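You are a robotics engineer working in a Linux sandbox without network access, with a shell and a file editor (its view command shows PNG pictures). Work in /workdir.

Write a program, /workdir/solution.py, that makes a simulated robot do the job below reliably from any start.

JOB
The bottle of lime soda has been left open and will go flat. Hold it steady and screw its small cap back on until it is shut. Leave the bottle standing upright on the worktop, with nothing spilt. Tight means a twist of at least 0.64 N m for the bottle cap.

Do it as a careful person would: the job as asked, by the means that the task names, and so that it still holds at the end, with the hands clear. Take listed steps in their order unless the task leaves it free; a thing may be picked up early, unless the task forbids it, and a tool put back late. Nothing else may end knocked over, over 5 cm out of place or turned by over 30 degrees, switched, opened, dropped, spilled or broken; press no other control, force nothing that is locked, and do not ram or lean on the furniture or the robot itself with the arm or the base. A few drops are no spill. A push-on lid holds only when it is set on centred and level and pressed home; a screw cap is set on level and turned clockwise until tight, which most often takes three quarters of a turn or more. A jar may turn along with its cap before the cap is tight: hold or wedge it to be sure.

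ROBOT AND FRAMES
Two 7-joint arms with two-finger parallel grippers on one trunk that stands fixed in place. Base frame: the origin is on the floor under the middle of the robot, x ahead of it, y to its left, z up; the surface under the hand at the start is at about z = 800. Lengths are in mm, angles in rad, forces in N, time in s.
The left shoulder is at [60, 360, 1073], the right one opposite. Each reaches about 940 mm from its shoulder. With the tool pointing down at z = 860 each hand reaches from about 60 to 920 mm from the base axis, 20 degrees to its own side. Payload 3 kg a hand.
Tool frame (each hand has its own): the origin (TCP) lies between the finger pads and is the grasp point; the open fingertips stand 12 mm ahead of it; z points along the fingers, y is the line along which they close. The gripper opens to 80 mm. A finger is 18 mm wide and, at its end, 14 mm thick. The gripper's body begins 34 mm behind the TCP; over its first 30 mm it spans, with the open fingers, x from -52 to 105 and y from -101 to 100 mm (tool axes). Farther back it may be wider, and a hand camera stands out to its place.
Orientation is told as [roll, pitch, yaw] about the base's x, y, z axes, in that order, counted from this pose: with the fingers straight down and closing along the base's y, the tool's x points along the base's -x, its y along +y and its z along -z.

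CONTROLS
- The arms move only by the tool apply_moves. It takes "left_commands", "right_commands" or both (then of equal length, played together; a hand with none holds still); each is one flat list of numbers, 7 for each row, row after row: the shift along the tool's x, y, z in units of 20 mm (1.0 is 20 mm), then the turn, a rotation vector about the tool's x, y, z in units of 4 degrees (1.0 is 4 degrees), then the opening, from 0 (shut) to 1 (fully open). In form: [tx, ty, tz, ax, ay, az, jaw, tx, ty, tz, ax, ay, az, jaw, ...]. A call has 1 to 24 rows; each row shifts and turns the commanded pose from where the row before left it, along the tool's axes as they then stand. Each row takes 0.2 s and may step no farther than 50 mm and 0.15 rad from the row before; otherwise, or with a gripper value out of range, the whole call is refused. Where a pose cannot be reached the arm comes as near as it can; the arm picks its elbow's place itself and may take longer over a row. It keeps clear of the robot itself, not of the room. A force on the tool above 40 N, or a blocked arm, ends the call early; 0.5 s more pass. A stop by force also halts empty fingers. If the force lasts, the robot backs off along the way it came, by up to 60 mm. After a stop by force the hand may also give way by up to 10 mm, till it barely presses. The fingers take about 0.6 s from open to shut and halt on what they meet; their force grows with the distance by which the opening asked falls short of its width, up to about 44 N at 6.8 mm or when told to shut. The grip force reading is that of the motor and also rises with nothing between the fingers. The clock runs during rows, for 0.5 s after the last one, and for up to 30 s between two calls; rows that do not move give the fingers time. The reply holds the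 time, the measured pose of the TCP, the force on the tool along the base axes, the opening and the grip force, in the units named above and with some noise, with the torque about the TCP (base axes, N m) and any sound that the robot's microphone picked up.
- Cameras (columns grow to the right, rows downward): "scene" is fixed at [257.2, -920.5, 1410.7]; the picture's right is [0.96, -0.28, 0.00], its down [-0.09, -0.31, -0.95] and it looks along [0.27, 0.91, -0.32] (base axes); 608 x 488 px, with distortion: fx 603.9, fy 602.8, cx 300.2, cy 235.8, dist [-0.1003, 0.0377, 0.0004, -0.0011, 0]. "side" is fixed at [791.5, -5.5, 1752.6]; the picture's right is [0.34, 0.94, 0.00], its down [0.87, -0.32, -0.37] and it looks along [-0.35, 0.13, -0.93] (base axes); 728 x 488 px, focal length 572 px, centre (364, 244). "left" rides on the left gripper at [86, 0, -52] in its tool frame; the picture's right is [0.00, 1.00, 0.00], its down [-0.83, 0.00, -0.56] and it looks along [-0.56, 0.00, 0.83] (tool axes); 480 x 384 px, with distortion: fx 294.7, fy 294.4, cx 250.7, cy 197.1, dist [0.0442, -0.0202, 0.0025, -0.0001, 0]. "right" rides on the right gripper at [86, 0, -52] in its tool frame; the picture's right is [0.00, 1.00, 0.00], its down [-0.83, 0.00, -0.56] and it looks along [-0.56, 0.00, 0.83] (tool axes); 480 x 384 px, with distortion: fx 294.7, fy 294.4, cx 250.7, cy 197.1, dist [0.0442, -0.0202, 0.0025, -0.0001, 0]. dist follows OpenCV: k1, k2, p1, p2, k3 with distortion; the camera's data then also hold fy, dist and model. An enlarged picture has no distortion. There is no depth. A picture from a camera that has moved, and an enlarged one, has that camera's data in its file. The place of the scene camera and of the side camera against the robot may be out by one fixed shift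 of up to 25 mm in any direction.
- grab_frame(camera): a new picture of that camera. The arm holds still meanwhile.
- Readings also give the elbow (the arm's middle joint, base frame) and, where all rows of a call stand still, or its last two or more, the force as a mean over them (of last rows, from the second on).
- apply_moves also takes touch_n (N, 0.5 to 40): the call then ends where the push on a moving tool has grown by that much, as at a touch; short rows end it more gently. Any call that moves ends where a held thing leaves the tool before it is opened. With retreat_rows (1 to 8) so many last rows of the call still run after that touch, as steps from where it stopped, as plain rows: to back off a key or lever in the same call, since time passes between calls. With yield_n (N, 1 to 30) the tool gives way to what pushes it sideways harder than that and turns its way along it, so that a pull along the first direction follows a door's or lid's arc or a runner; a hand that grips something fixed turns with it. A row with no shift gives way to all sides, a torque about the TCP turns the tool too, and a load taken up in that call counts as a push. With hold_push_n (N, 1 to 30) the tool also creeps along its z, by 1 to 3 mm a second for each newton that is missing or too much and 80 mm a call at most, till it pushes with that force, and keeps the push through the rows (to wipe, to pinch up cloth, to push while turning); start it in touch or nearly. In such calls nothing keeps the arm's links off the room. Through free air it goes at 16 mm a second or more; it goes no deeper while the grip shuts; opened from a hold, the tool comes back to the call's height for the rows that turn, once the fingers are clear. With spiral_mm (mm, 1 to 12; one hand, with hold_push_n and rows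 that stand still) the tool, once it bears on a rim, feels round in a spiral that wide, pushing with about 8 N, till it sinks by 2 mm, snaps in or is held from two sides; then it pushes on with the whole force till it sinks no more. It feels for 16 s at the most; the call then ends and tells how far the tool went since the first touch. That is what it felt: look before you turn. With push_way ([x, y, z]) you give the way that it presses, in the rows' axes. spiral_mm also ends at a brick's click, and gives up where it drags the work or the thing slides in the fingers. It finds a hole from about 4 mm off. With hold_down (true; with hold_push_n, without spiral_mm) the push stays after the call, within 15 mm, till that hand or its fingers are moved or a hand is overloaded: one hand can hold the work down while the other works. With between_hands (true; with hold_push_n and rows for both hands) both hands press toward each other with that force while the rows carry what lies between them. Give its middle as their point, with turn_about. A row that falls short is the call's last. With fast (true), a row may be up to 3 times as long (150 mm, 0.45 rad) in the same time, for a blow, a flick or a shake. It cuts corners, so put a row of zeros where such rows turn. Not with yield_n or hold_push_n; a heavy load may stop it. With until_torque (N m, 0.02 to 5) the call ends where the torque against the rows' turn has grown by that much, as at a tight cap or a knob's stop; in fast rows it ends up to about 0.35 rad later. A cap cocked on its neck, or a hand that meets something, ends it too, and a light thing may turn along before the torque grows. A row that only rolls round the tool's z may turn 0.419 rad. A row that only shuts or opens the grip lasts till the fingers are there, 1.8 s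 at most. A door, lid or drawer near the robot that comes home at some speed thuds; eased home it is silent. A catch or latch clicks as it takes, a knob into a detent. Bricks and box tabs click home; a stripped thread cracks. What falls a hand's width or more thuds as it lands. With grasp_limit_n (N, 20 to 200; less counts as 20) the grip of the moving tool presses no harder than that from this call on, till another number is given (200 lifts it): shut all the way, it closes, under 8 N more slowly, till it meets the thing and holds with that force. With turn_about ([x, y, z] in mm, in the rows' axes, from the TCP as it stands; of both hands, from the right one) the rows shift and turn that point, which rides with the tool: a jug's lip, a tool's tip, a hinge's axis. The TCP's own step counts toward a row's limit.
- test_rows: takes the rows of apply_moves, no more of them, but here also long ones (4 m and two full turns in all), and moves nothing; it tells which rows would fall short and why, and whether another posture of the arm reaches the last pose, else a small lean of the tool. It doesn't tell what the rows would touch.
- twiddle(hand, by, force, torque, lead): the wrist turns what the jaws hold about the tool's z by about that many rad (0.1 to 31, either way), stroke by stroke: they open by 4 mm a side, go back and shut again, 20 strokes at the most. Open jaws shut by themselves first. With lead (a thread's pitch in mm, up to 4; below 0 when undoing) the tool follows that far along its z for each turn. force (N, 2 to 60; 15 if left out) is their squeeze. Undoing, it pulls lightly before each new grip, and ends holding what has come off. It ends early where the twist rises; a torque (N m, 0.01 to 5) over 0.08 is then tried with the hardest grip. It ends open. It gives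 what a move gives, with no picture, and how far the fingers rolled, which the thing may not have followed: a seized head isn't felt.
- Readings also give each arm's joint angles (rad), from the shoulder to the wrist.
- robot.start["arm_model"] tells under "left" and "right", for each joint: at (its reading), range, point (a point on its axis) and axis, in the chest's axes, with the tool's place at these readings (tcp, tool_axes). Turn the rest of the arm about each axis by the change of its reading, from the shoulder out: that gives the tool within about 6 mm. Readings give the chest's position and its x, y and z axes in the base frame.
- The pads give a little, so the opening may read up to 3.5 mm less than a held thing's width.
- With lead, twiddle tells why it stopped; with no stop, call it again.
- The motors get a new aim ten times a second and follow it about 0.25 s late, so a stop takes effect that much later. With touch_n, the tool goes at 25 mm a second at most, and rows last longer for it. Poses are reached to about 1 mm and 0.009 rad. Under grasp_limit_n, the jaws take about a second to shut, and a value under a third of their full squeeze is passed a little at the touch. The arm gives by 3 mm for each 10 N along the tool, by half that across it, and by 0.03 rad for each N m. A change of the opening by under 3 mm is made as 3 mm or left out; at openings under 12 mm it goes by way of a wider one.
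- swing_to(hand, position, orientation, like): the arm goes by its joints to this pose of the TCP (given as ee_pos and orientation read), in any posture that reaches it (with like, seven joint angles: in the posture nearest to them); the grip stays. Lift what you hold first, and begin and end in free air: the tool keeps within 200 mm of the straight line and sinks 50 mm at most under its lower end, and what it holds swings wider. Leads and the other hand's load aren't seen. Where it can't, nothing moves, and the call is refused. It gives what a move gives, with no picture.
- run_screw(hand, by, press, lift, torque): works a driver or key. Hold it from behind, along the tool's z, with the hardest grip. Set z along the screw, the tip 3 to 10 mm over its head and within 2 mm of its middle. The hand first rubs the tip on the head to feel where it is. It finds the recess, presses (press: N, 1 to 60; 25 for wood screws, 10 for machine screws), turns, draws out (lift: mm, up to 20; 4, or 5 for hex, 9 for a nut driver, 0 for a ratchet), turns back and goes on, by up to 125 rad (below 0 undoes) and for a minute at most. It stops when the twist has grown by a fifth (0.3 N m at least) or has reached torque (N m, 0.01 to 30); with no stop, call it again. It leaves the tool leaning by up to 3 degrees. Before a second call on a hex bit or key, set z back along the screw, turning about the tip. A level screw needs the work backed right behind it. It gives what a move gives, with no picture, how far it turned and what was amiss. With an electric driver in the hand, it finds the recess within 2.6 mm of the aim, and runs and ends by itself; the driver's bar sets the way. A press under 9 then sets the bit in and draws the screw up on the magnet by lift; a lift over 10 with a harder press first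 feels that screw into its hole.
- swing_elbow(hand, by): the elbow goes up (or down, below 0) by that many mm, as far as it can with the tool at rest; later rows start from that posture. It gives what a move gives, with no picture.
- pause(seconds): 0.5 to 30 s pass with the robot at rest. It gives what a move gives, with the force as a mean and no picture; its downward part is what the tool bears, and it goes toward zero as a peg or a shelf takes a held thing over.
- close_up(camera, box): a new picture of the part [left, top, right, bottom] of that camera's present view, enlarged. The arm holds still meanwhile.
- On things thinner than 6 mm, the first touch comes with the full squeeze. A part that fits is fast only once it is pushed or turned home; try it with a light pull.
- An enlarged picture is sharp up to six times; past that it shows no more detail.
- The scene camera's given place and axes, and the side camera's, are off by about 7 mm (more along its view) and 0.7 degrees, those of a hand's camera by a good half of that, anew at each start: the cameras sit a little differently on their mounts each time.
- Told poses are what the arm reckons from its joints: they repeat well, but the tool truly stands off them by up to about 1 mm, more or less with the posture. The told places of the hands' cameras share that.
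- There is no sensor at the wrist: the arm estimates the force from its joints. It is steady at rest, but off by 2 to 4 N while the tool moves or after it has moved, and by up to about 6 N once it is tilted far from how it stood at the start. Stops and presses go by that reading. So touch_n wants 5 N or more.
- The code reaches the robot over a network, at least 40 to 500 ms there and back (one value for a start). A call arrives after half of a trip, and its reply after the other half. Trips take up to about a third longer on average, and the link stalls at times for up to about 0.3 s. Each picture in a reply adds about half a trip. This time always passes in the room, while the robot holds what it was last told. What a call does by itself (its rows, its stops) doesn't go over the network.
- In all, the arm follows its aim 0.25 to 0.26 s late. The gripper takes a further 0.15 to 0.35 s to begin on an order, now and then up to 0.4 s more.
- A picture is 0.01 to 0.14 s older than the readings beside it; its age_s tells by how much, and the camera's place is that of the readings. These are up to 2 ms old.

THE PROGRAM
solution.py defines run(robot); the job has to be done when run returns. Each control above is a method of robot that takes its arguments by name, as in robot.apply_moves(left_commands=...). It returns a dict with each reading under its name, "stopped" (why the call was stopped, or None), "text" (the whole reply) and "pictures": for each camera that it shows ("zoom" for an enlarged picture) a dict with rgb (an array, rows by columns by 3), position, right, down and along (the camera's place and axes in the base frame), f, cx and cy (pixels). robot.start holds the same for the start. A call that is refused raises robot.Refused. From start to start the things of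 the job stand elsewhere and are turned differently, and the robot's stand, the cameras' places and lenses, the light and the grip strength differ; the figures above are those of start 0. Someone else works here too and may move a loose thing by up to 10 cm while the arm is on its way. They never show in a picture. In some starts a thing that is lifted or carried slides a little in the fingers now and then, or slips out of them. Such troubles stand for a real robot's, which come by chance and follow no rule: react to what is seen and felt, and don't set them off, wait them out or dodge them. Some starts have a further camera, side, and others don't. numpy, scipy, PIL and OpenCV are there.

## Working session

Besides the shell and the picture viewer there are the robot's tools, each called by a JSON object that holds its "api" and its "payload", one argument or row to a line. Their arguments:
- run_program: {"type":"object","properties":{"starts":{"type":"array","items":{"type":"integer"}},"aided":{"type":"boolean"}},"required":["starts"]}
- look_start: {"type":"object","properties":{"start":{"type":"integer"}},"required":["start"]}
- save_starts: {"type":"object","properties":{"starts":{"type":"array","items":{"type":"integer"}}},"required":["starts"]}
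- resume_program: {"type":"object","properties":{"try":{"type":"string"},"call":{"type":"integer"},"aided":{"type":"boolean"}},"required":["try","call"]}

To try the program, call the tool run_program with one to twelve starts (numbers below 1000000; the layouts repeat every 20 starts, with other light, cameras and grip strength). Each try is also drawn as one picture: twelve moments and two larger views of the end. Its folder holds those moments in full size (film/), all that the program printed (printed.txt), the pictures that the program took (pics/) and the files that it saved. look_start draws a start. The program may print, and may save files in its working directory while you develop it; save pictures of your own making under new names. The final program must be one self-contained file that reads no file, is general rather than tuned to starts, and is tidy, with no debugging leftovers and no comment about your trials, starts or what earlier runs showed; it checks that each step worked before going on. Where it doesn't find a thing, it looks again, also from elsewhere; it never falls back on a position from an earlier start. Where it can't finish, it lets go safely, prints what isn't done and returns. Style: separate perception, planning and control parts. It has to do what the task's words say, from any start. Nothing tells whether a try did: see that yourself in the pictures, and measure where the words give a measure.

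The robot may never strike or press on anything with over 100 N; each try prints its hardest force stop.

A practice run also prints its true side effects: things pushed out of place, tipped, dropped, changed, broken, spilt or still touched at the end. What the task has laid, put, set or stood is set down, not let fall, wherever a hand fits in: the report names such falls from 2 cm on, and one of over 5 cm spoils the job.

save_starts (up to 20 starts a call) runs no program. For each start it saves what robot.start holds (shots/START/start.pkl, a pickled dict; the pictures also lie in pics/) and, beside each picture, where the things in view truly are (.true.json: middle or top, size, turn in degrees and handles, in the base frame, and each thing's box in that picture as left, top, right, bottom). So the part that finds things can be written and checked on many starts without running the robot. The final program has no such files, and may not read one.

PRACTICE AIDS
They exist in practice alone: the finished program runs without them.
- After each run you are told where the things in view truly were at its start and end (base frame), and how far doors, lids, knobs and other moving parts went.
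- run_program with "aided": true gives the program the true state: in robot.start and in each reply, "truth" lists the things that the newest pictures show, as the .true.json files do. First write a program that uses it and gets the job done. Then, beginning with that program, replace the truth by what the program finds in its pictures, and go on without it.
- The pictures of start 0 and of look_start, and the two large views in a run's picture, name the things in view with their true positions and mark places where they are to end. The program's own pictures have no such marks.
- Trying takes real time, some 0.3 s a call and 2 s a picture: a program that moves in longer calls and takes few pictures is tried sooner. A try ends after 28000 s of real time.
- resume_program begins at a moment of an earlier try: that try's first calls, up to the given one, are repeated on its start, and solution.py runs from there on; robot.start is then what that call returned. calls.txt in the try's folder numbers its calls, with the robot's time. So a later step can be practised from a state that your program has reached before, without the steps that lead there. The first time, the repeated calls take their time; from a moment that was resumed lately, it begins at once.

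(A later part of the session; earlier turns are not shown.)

View /workdir/dev/scene.png

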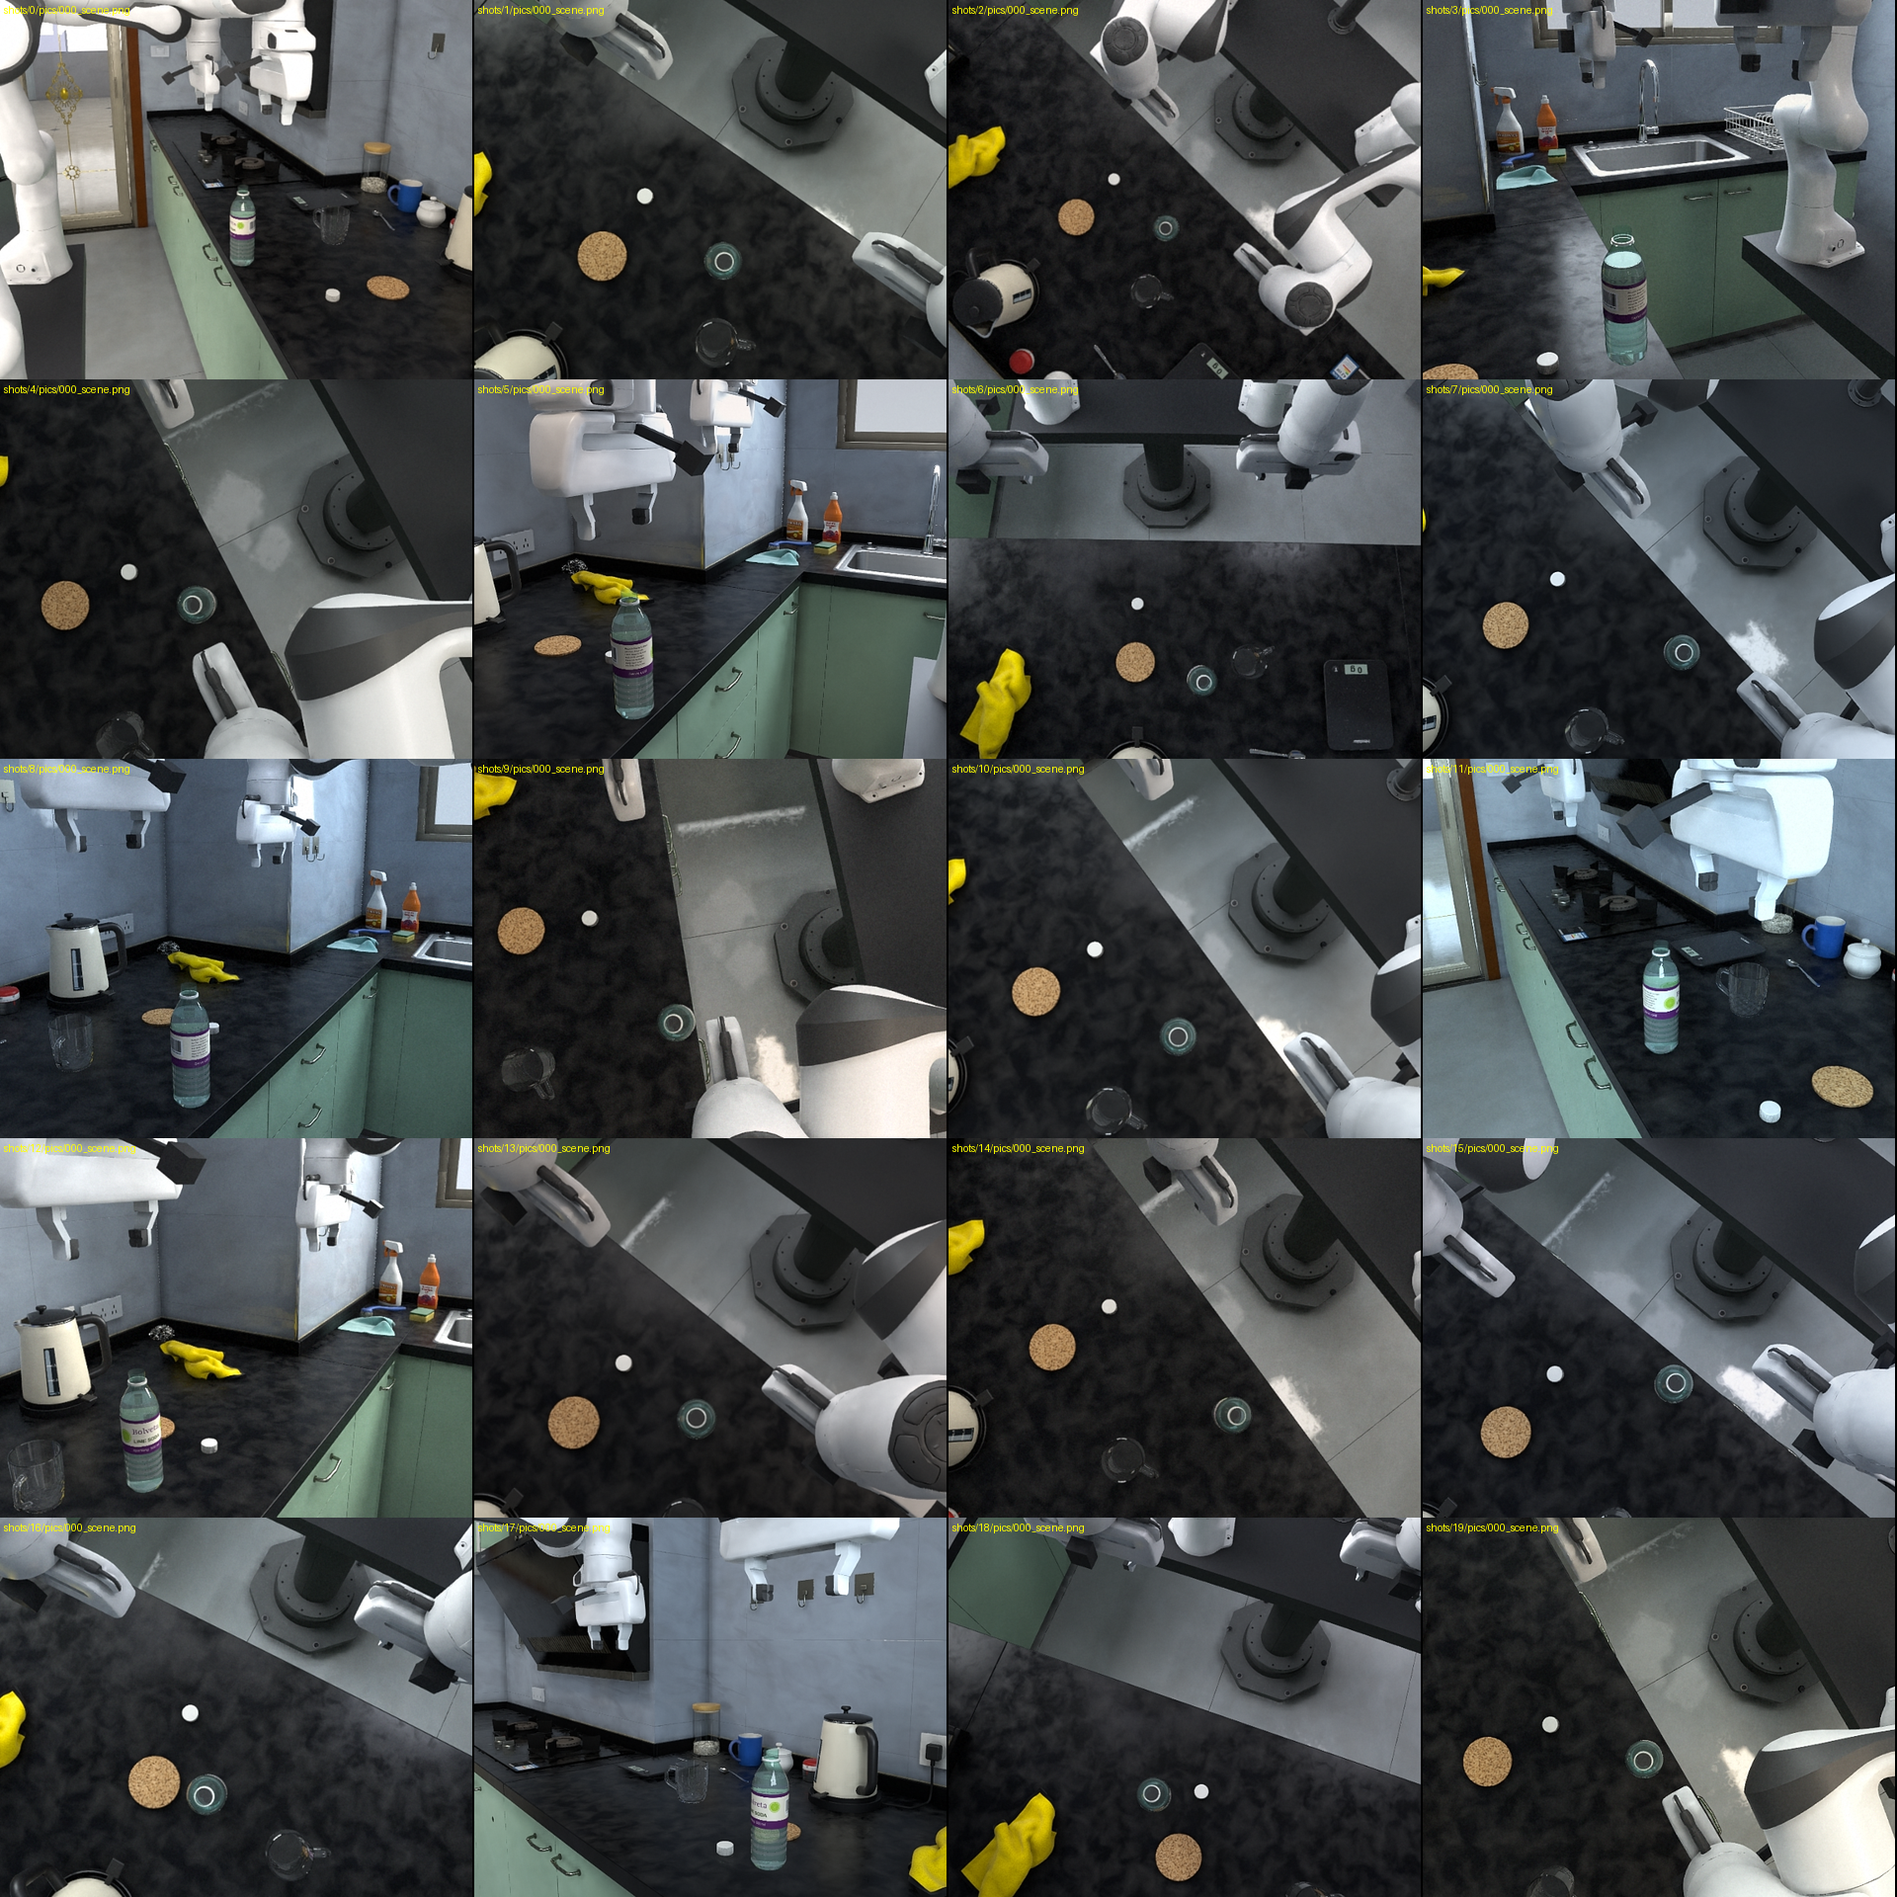

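View /workdir/dev/left.png

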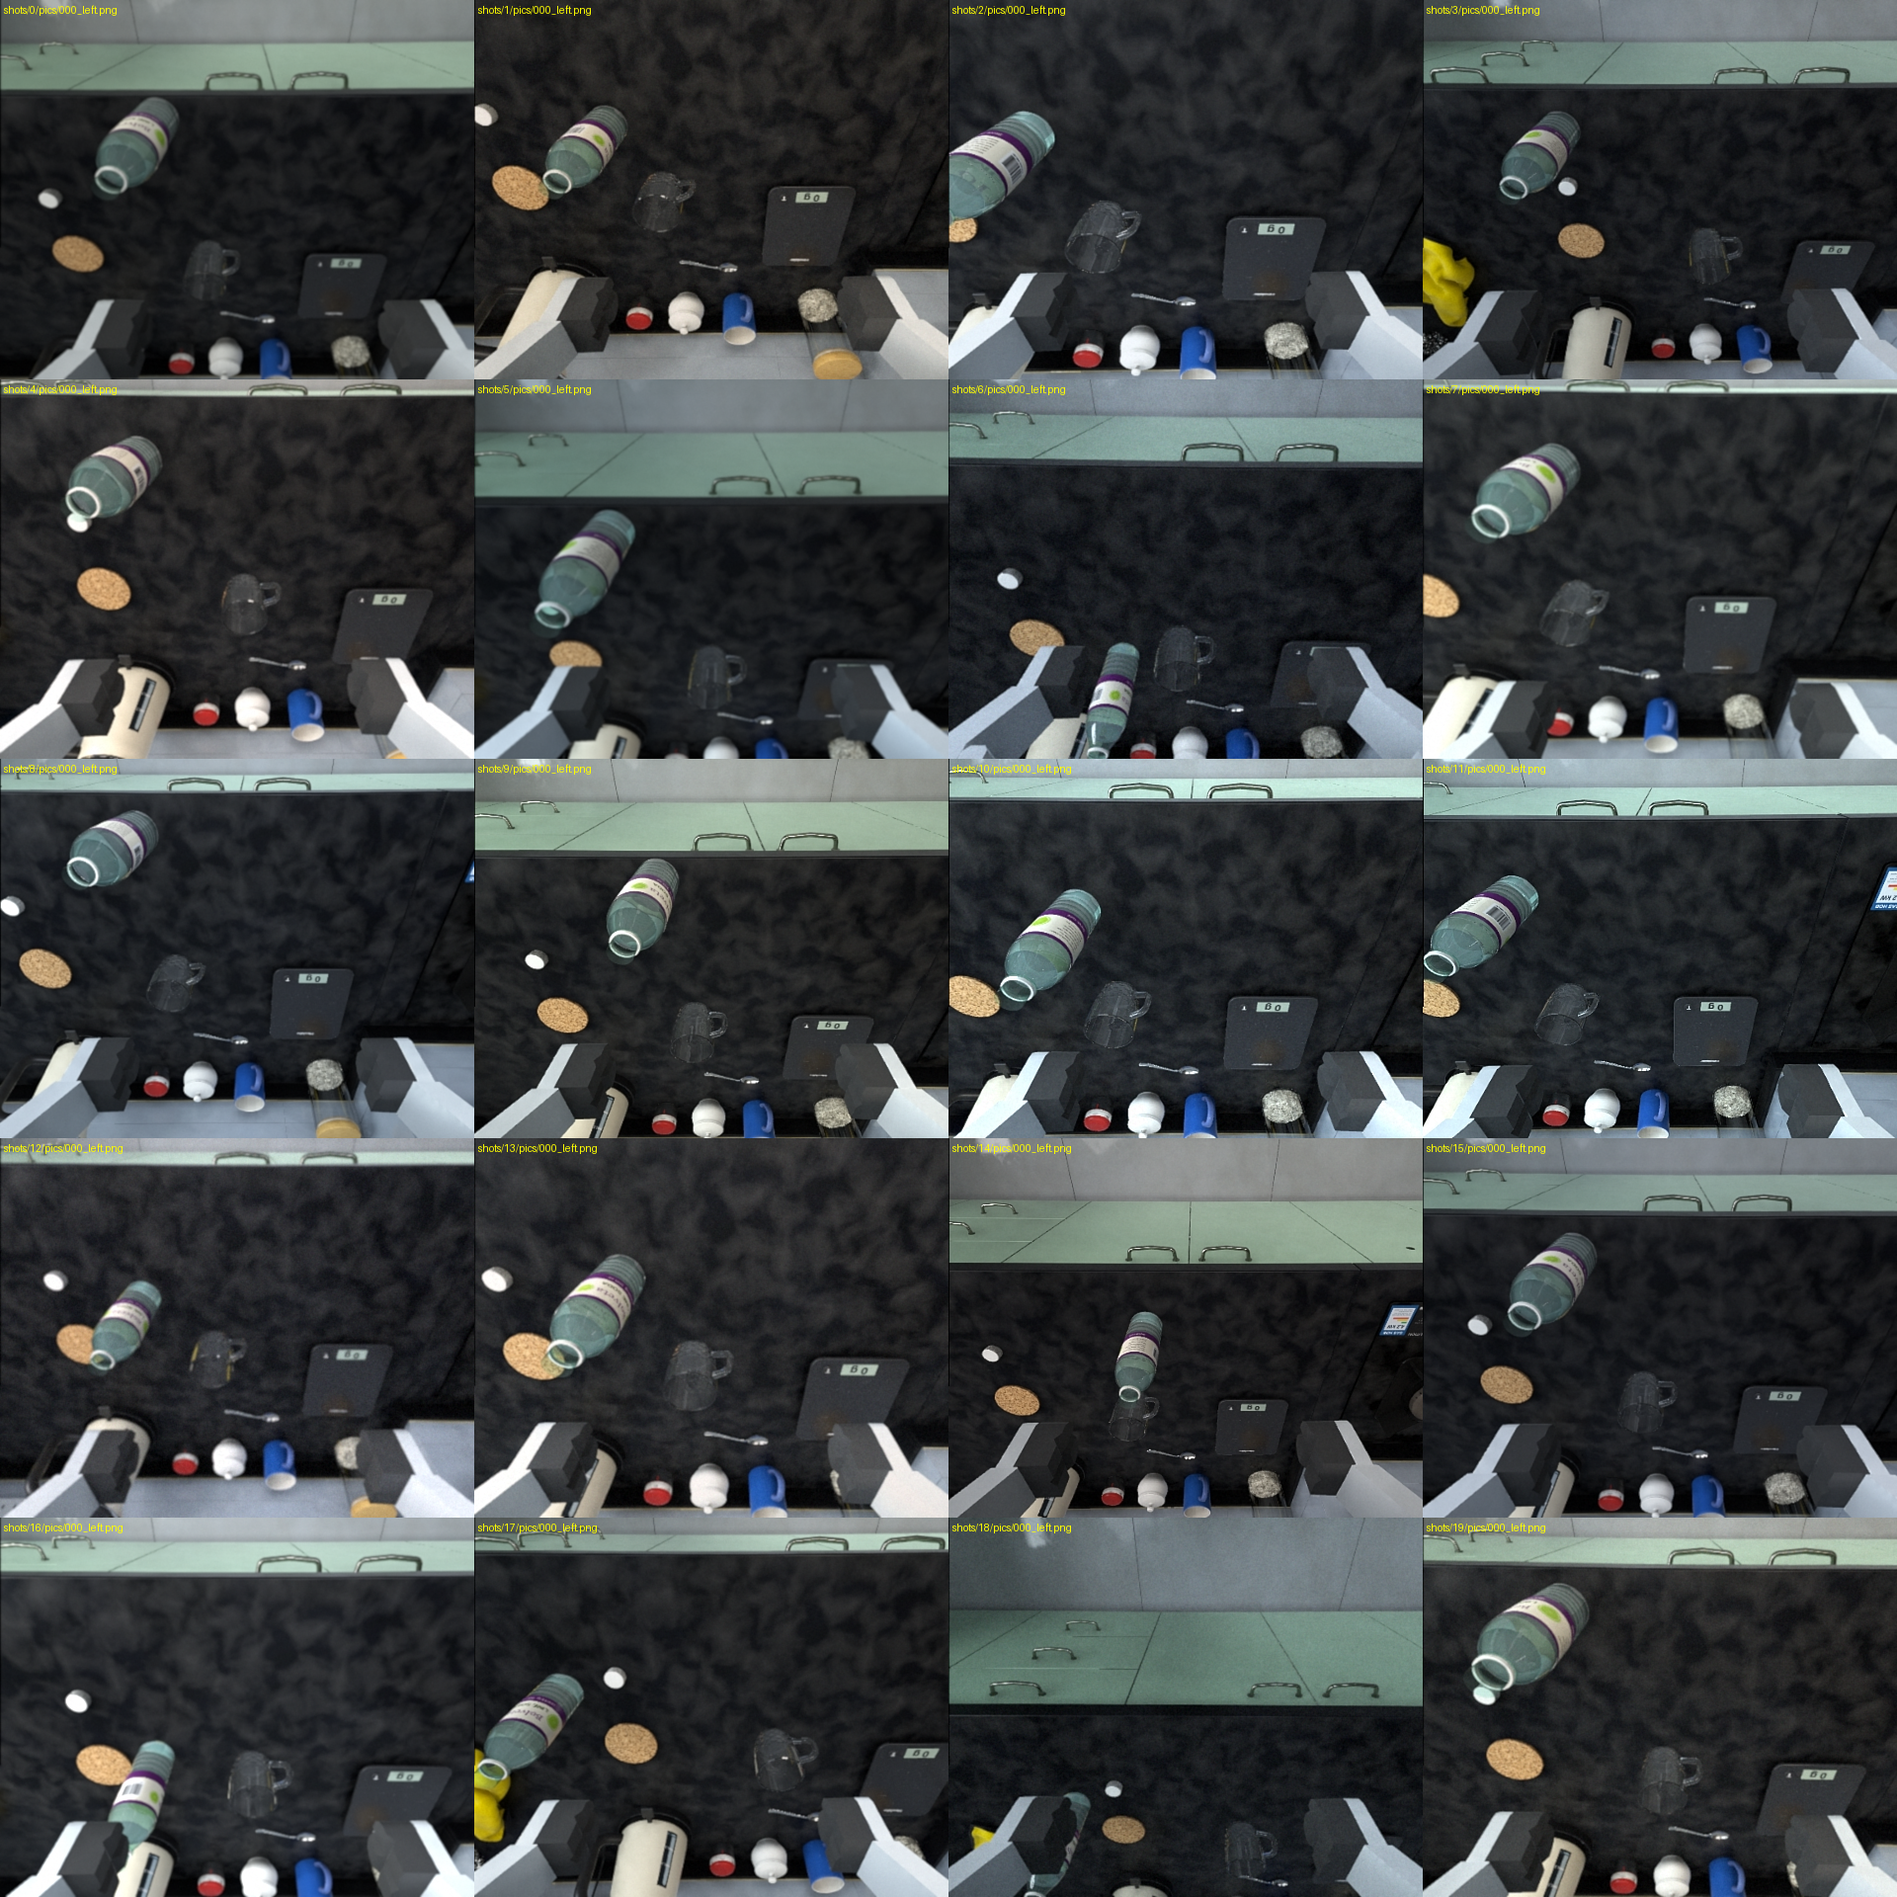

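View /workdir/dev/right.png

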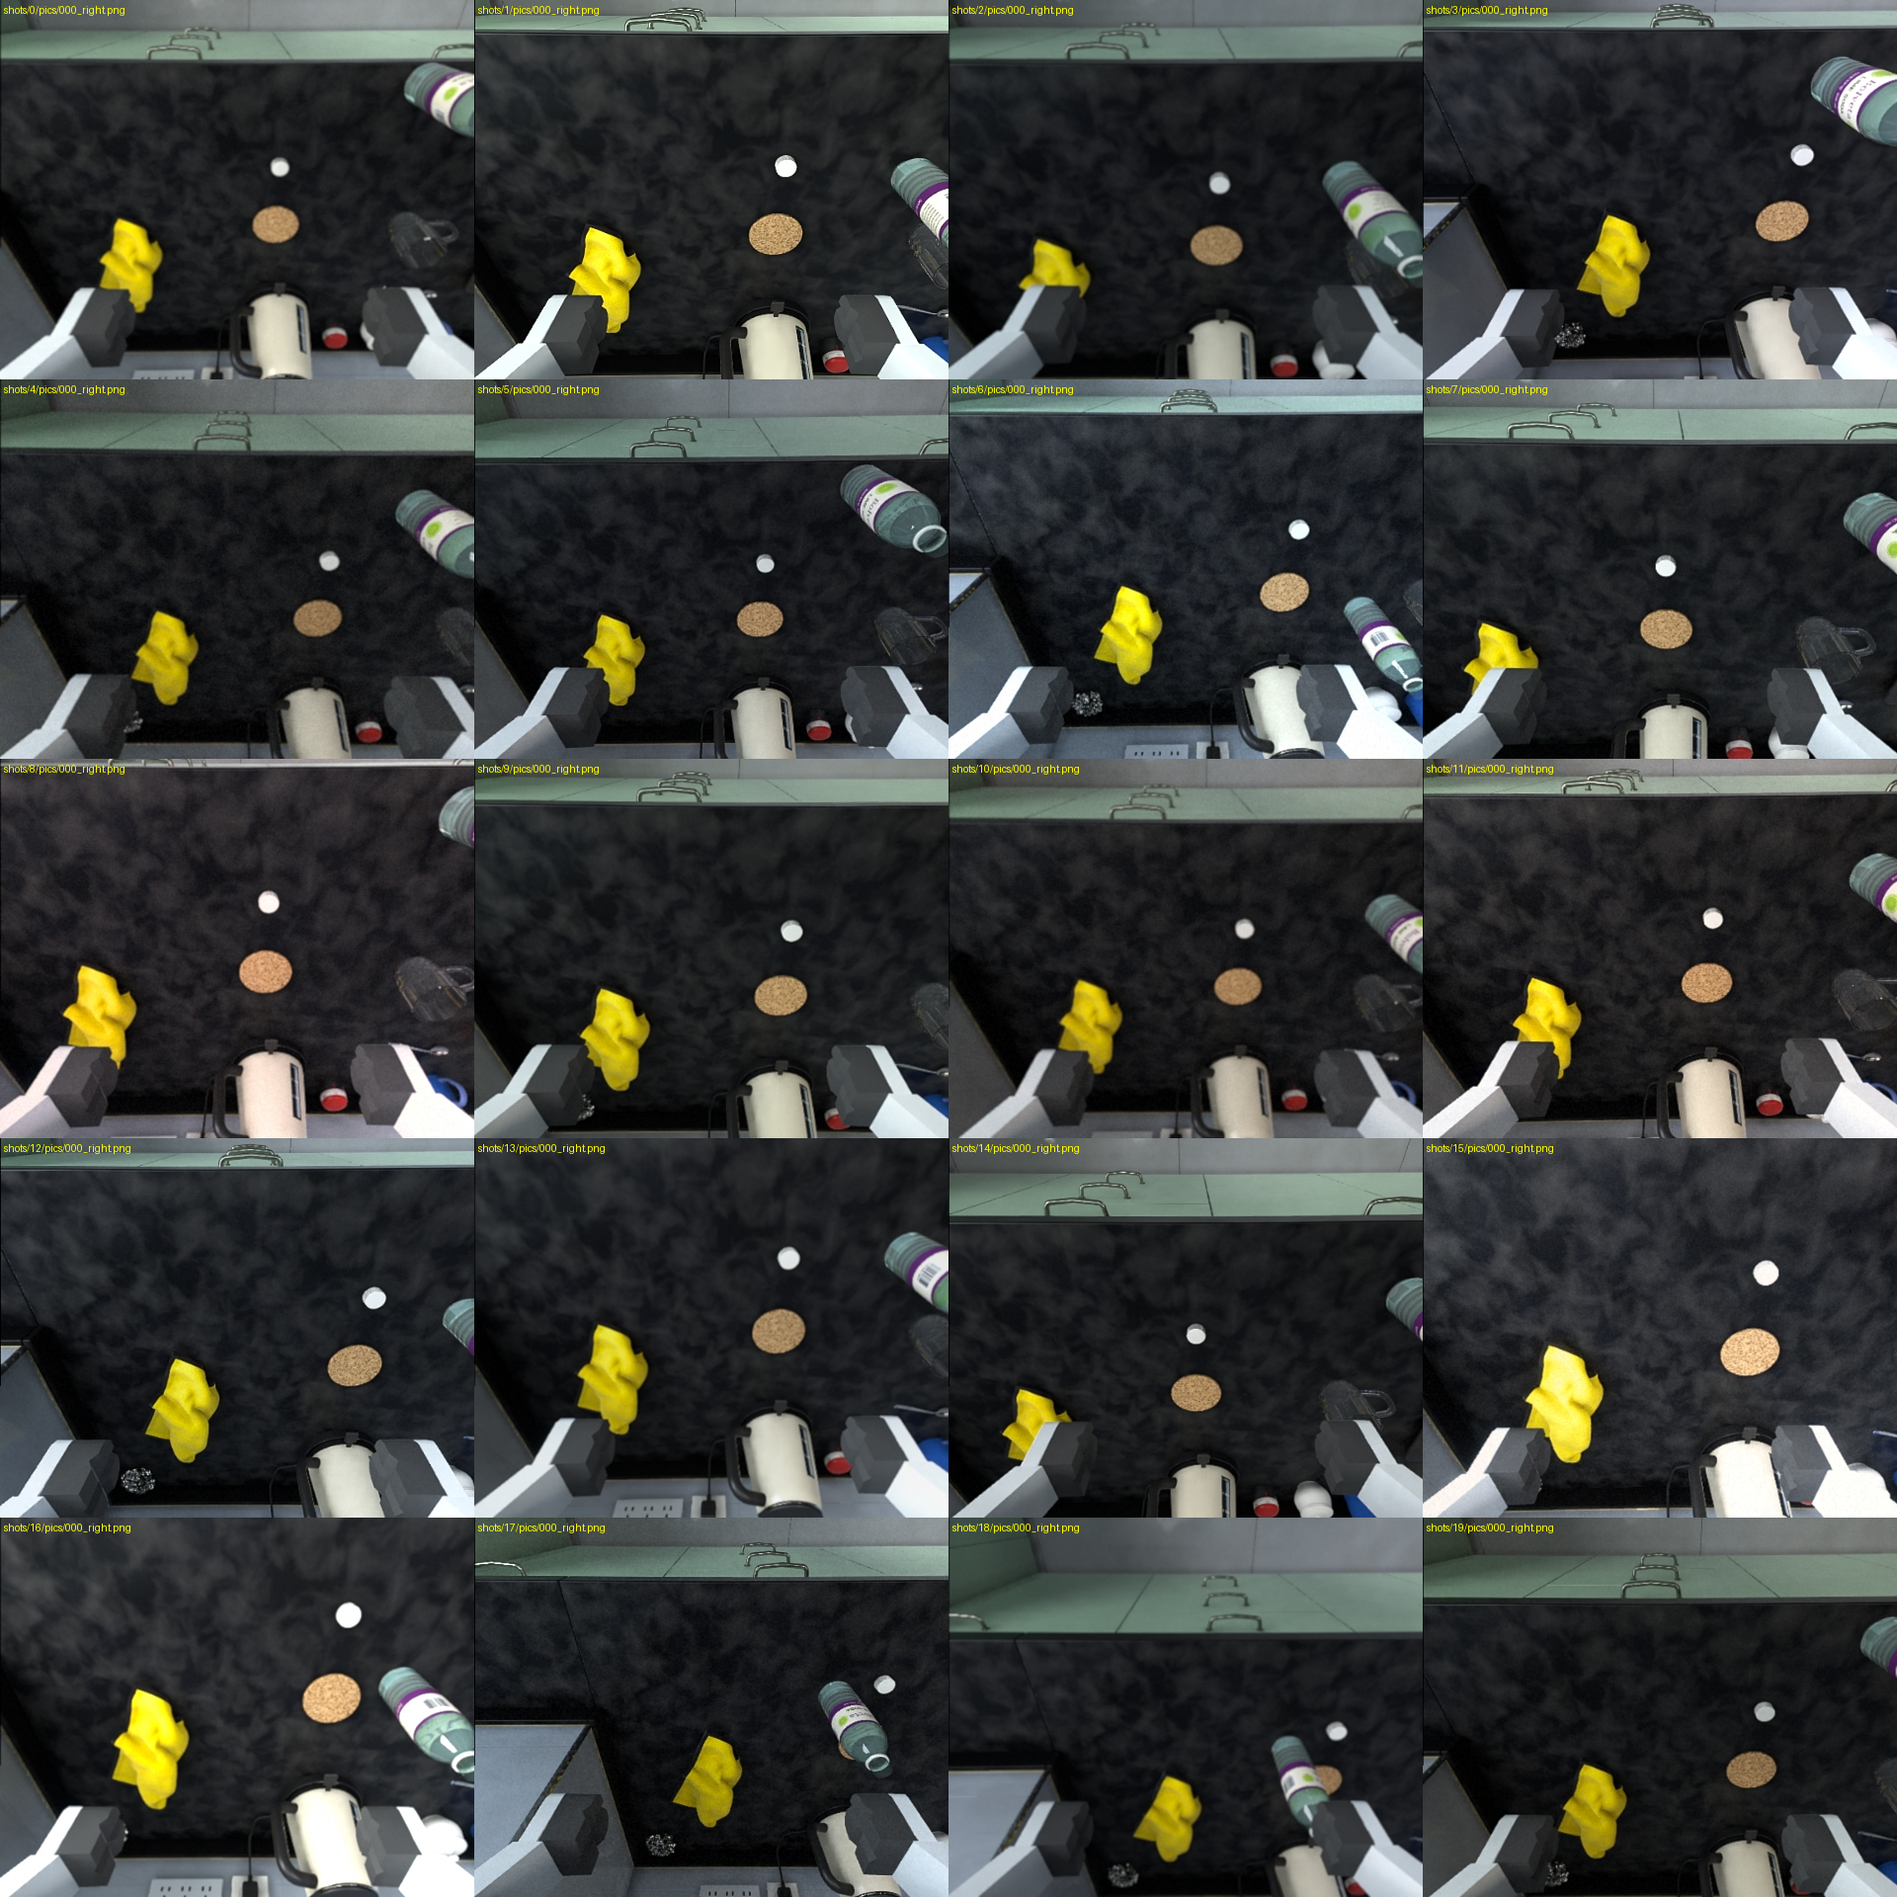

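```bash
cd /workdir; cat > dev/kin.py <<'E'
import numpy as np
from scipy.spatial.transform import Rotation as Rot
R0=np.diag([-1.,1,-1])
def rot(axis,a):
    x,y,z=axis; K=np.array([[0,-z,y],[z,0,-x],[-y,x,0]])
    return np.eye(3)+np.sin(a)*K+(1-np.cos(a))*K@K
class Kin:
    def __init__(s,m,chest):
        s.q0=np.array(m['at']); s.lim=np.array(m['range']); s.pt=np.array(m['point'])+chest
        s.ax=np.array(m['axis']); s.ax/=np.linalg.norm(s.ax,axis=1)[:,None]
        s.tcp=np.array(m['tcp'])+chest; s.R=Rot.from_matrix(np.array(m['tool_axes']).T).as_matrix()
    def fk(s,q):
        R=np.eye(3);t=np.zeros(3);P=[];A=[]
        for p,a,d in zip(s.pt,s.ax,q-s.q0):
            P.append(R@p+t);A.append(R@a)
            Q=rot(a,d); t=t+R@(p-Q@p); R=R@Q
        return R@s.tcp+t,R@s.R,np.array(P),np.array(A)
    def ik(s,p,R,q,it=80,margin=0.1):
        q=np.array(q,float)
        for _ in range(it):
            p1,R1,P,A=s.fk(q)
            e=np.r_[(p-p1)/300,Rot.from_matrix(R@R1.T).as_rotvec()]
            if np.linalg.norm(e)<1e-3: return q
            J=np.vstack([np.cross(A,p1-P).T/300,A.T])
            d=J.T@np.linalg.solve(J@J.T+1e-3*np.eye(6),e)
            q=np.clip(q+d*min(1,0.4/np.abs(d).max()),s.lim[:,0]+margin,s.lim[:,1]-margin)
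        return None
def side(heading,up=1):
    z=np.array([np.cos(heading),np.sin(heading),0]);x=np.array([0,0,1.*up])
    return np.column_stack([x,np.cross(z,x),z])
def down(yaw): return rot([0,0,1],yaw)@R0
E
cat > dev/t1.py <<'E'
import pickle,sys;sys.path.insert(0,'dev')
from kin import *
np.set_printoptions(precision=2,suppress=True,linewidth=200)
d=pickle.load(open('shots/0/start.pkl','rb'))
K={h:Kin(d['arm_model'][h],np.array(d['chest position'])) for h in('left','right')}
rng=np.random.default_rng(0)
for p,hd in[((600,100,890),-45),((600,100,890),-70),((750,-170,890),-38),((917,135,930),-15)]:
    print(p,hd);S=[]
    for i in range(150):
        k=K['left'];q=k.ik(np.array(p,float),side(np.radians(hd)),rng.uniform(k.lim[:,0],k.lim[:,1])*[.4,1,.6,1,1,1,1])
        if q is not None:
            P=k.fk(q)[2]
            if P[3,2]>1000 and abs(q[0])<1.7 and all(np.abs(q-s[0]).max()>.5 for s in S):S.append((q,P))
    for q,P in sorted(S,key=lambda s:-s[1][4,2]):print(q,'elbow',P[3].round(),'wrist',P[4].round())
E
python3 dev/t1.py
```

```text
(600, 100, 890) -45
[-0.02  0.48  0.3   2.38  2.58  1.24  0.04] elbow [ 276.  338. 1317.] wrist [451. 244. 978.]
[ 0.58  0.47 -0.26  2.4   2.7   1.36  0.22] elbow [ 250.  260. 1319.] wrist [440. 233. 976.]
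[-0.66  0.77  0.91  2.33  2.43  0.99 -0.27] elbow [ 302.  466. 1266.] wrist [470. 263. 975.]
[-1.    1.31  1.2   2.25  2.35  0.61 -0.71] elbow [ 295.  581. 1124.] wrist [494. 287. 957.]
[-1.3  -1.61  1.98  2.41 -2.76  1.41  1.33] elbow [  49.   37. 1027.] wrist [393. 186. 911.]
(600, 100, 890) -70
[-0.93  1.17  1.17  2.19  1.54  0.55  0.14] elbow [ 302.  558. 1167.] wrist [517. 290. 977.]
[-0.27  0.6   0.45  2.21  1.93  1.2   0.25] elbow [ 300.  390. 1292.] wrist [509. 287. 975.]
[ 0.23  0.54 -0.06  2.23  2.07  1.42  0.34] elbow [ 288.  312. 1302.] wrist [502. 285. 973.]
[ 0.96  0.74 -0.79  2.28  2.37  1.75  0.54] elbow [ 254.  184. 1268.] wrist [486. 279. 965.]
(750, -170, 890) -38
[-0.06  1.63  1.31  1.13  2.66  0.47 -0.97] elbow [ 379.  301. 1034.] wrist [632.  15. 940.]
[ 1.38  1.63 -1.31  1.14 -2.68  0.5   0.99] elbow [ 199.   67. 1033.] wrist [ 541. -101.  938.]
(917, 135, 930) -15
[-0.41  1.57  1.32  1.04  2.74  0.42 -1.  ] elbow [ 382.  413. 1051.] wrist [736. 260. 977.]
```

```bash
cd /workdir; python3 -c "
from PIL import Image
a=Image.open('shots/17/pics/000_scene.png').crop((330,280,440,470)).resize((440,760),Image.BICUBIC)
b=Image.open('shots/3/pics/000_scene.png').crop((205,285,315,475)).resize((440,760),Image.BICUBIC)
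c=Image.open('shots/5/pics/000_scene.png').crop((50,0,320,220)).resize((810,660),Image.BICUBIC)
M=Image.new('RGB',(1690,760));M.paste(a,(0,0));M.paste(b,(440,0));M.paste(c,(880,0));M.save('dev/v.png')"
```

```text
(no output)
```

View /workdir/dev/v.png

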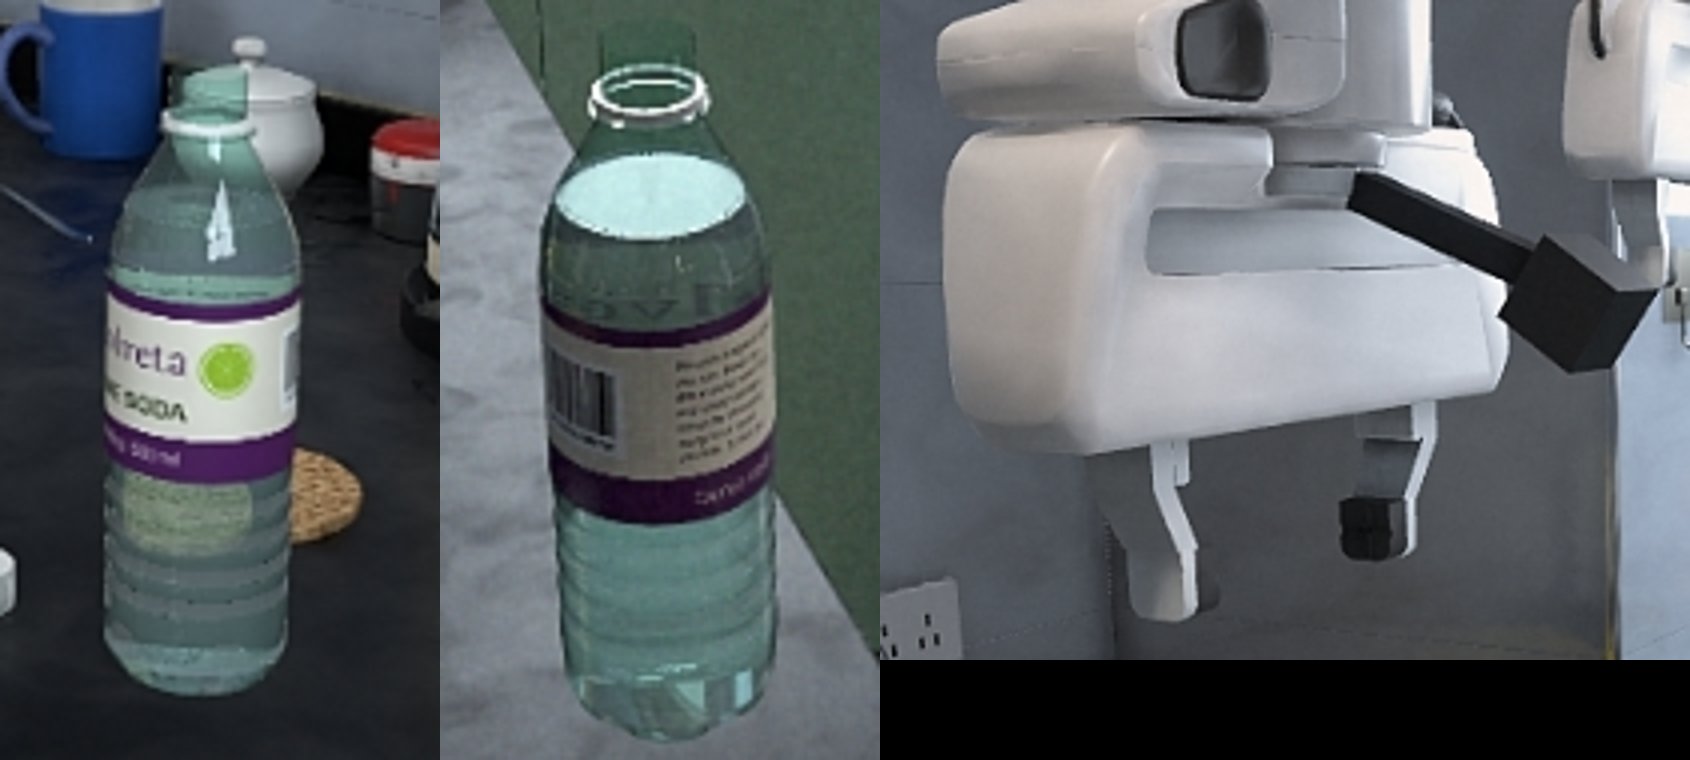

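```bash
cd /workdir; cat > dev/base.py <<'E'
import pickle
class Rig:
    def __init__(s,robot):
        s.r=robot; s.st=dict(robot.start); s.jaw={h:(1.0 if s.st[h+'_grip_width']>76 else 0.0) for h in('left','right')}
        s.n=0
    def call(s,name,show=True,**kw):
        r=getattr(s.r,name)(**kw); s.st.update(r); s.last=r
        if show:
            print(name,{k:v for k,v in kw.items() if 'commands' not in k},'t',r.get('time'),'STOP',r.get('stopped'),'pics',list(r.get('pictures',{})))
            for h in('left','right'):
                if h+'_ee_pos' in r and (kw.get('hand')==h or h+'_commands' in kw or show==2):
                    print('   ',h,r[h+'_ee_pos'],r[h+'_orientation'],'F',r[h+'_contact_force'],'T',r[h+'_ft_torque'],'w',r[h+'_grip_width'],r[h+'_gripper_force'],'q',r[h+'_joint angles'])
            extra=[l for l in r['text'].split('\n') if not l.startswith(('left_','right_','time','chest'))]
            if extra: print('    TEXT',[e[:400] for e in extra])
        return r
    def pose(s,h):
        return np.array(s.st[h+'_ee_pos']),Rot.from_euler('xyz',s.st[h+'_orientation']).as_matrix()@R0
    def rows(s,h,p,R,step=40,turn=0.14,jaw=None,frm=None):
        p0,Ra=frm or s.pose(h); R=Ra if R is None else R
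        w=Rot.from_matrix(Ra.T@R).as_rotvec(); d=np.array(p,float)-p0
        n=max(1,int(np.ceil(max(np.linalg.norm(d)/step,np.linalg.norm(w)/turn))))
        if jaw is not None: s.jaw[h]=jaw
        return [[*((Ra@Rot.from_rotvec(w*i/n).as_matrix()).T@d/n/20),*(np.degrees(w)/n/4),s.jaw[h]] for i in range(n)]
    def play(s,h,rows,show=True,**kw):
        for i in range(0,len(rows),24):
            r=s.call('apply_moves',show,**{h+'_commands':[float(v) for row in rows[i:i+24] for v in row]},**kw)
            if r['stopped']: break
        return r
    def move(s,h,p,R=None,step=40,turn=0.14,jaw=None,**kw):
        return s.play(h,s.rows(h,p,R,step,turn,jaw),**kw)
    def grip(s,h,jaw,n=1,**kw):
        s.jaw[h]=jaw; return s.play(h,[[0,0,0,0,0,0,jaw]]*n,**kw)
    def swing(s,h,p,R,like=None):
        kw={} if like is None else {'like':[float(v) for v in like]}
        return s.call('swing_to',hand=h,position=[float(v) for v in p],orientation=[float(v) for v in Rot.from_matrix(R@R0).as_euler('xyz')],**kw)
    def truth(s):
        return {t['name']:t for t in (s.st['truth']['things'] if isinstance(s.st['truth'],dict) else s.st['truth'])}
E
cat > dev/e1.py <<'E'
def run(robot):
    import warnings; warnings.simplefilter('ignore')
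    g=Rig(robot); print(robot.start['truth']); print([a for a in dir(robot) if a[0]!='_'])
    T=g.truth(); b=np.array(T['bottle of lime soda']['centre']); c=np.array(T['bottle cap']['centre'])
    K={h:Kin(robot.start['arm_model'][h],np.array(robot.start['chest position'])) for h in('left','right')}
    hd=np.radians(-50); R=side(hd); z=R[:,2]
    p=np.r_[b[:2],1100]-z*170
    q=K['left'].ik(p,R,[0,0.3,0.3,2.4,2.5,1.2,0]); print(q)
    g.move('left',[350,350,1200])
    print(g.last.keys())
    g.swing('left',p,R,q)
    g.call('grab_frame',camera='left')
    g.move('left',np.r_[b[:2],890]-z*150,R)
    g.call('close_up',camera='left',box=[130,0,370,192])
    g.move('left',np.r_[b[:2],890]-z*70,R)
    g.move('left',np.r_[b[:2],890]-z*3,R,step=15)
    g.grip('left',0.0,n=6,grasp_limit_n=25)
    g.call('grab_frame',camera='scene')
    R=down(0)
    g.move('right',np.r_[c[:2],900],R)
    g.move('right',np.r_[c[:2],850],R)
    g.move('right',np.r_[c[:2],790],R,step=5,touch_n=7)
    g.call('pause',show=2,seconds=0.5)
    g.move('right',g.pose('right')[0]+[0,0,2],R)
    g.grip('right',0.0,n=4)
    g.move('right',np.r_[c[:2],1060],R)
    g.move('right',np.r_[b[:2],1060],R)
    g.move('right',np.r_[b[:2],1032],R)
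    g.call('close_up',camera='right',box=[170,220,330,380])
    print(g.st['truth'])
E
cat dev/kin.py dev/base.py dev/e1.py > solution.py
```

```text
(no output)
```

{"api": "run_program", "payload": {
  "starts": [15],
  "aided": true
}}

```text
start 15: the program ran to its end; ended at 29 s after 19 calls; force stops 0; side effects: soda bottle is still touched; soda bottle/cap is still touched; picture: runs/002_start15/film.png
truly, at the start (base frame, mm): bottle of lime soda middle [550.0, 110.0, 907.0], turned -171.0 degrees; bottle cap middle [680.0, -80.0, 808.0], turned 0.0 degrees; coaster middle [830.0, -80.0, 803.0], turned 10.0 degrees
truly, at the end (base frame, mm): bottle of lime soda middle [550.0, 110.0, 907.0], turned -171.0 degrees; bottle cap middle [549.0, 110.0, 1025.0], turned -1.0 degrees; glass mug middle [816.0, 216.0, 847.0], turned 118.0 degrees; coaster middle [830.0, -80.0, 803.0], turned 10.0 degrees; kitchen scale tare button middle [844.0, 435.0, 819.0], slid to -0.0 (shut 0.0, open 2.0)
truly, parts that move: kettle switch turns from 0 (shut) to 14 (open) degrees: 0 at the start, 0 to 0 on the way, 0 at the end; top drawer slides from 0 (shut) to 360 (open) mm: 0 at the start, 0 to 0 on the way, 0 at the end; electric kettle lid turns from 0 (shut) to 82 (open) degrees: -0 at the start, -0 to -0 on the way, -0 at the end; middle drawer slides from 0 (shut) to 360 (open) mm: 0 at the start, 0 to 0 on the way, 0 at the end; kitchen scale tare button slides from 0 (shut) to 2 (open) mm: -0 at the start, -0 to -0 on the way, -0 at the end
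ar along as the tool got"]
pause {'seconds': 0.5} t 21.0 STOP None pics []
    left [547.6, 113.2, 889.4] [1.065, 1.571, -2.951] F [0.8, -1.8, 2.2] T [0.18, 0.41, 0.08] w 59.1 20.8 q [1.988, -1.428, -1.908, 2.367, 2.246, 0.471, -0.759]
    right [680.3, -80.5, 812.1] [0.0, 0.0, -0.002] F [-0.8, 1.6, 1.2] T [-0.17, -0.12, 0.16] w 80.0 0.1 q [0.323, 0.747, 0.113, 1.667, -0.115, 0.735, 0.494]
apply_moves {} t 21.8 STOP None pics []
    right [680.7, -80.3, 814.5] [0.0, 0.0, 0.007] F [-0.4, 1.1, -0.5] T [-0.11, -0.13, 0.1] w 80.0 0.0 q [0.321, 0.744, 0.115, 1.667, -0.117, 0.738, 0.485]
    TEXT ["right joints allow a turn about the tool's z of: [2.094, -4.538]"]
apply_moves {} t 23.8 STOP None pics []
    right [680.7, -80.3, 814.4] [0.0, 0.0, 0.007] F [-0.6, 0.8, -0.3] T [-0.08, -0.14, 0.09] w 29.9 61.7 q [0.321, 0.744, 0.115, 1.667, -0.117, 0.738, 0.485]
    TEXT ["right joints allow a turn about the tool's z of: [2.094, -4.538]"]
apply_moves {} t 25.8 STOP None pics []
    right [679.2, -81.8, 1059.7] [0.0, -0.002, -0.002] F [-0.4, 1.4, 0.3] T [-0.17, -0.12, -0.01] w 29.9 62.0 q [0.304, 0.417, 0.145, 1.529, -0.063, 1.197, 0.461]
    TEXT ["right joints allow a turn about the tool's z of: [1.745, -4.363]"]
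apply_moves {} t 27.6 STOP None pics []
    right [550.6, 110.5, 1060.8] [0.005, 0.0, 0.003] F [0.8, 0.4, 0.7] T [-0.06, 0.03, 0.15] w 29.9 62.1 q [0.564, 0.426, 0.246, 1.522, -0.105, 1.203, 0.822]
    TEXT ["right joints allow a turn about the tool's z of: [1.222, -4.712]"]
apply_moves {} t 28.4 STOP None pics []
    right [549.6, 109.7, 1032.4] [-0.005, 0.0, -0.005] F [-0.4, -1.1, 0.3] T [0.14, -0.04, 0.16] w 29.9 62.0 q [0.567, 0.445, 0.239, 1.564, -0.117, 1.148, 0.836]
    TEXT ["right joints allow a turn about the tool's z of: [1.222, -4.887]"]
close_up {'camera': 'right', 'box': [170, 220, 330, 380]} t None STOP None pics ['zoom']
    TEXT ['2.45 times; it has an f, cx and cy of its own']
[{'name': 'bottle of lime soda', 'centre': [550.0, 110.0, 907.0], 'size': [64.0, 64.0, 214.0], 'yaw': -171.0, 'tilt': 0, 'foot_top_z': [800.0, 1014.0]}, {'name': 'bottle cap', 'centre': [549.0, 110.0, 1026.0], 'size': [31.0, 31.0, 16.0], 'yaw': -1.0, 'tilt': 0, 'foot_top_z': [1017.0, 1034.0]}, {'name': 'glass mug', 'centre': [816.0, 216.0, 847.0], 'size': [119.0, 80.0, 94.0], 'yaw': 118.0, 'tilt': 0, 'foot_top_z': [800.0, 894.0]}, {'name': 'coaster', 'centre': [830.0, -80.0, 803.0], 'size': [100.0, 100.0, 6.0], 'yaw': 10.0, 'tilt': 0, 'foot_top_z': [800.0, 806.0]}]
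```

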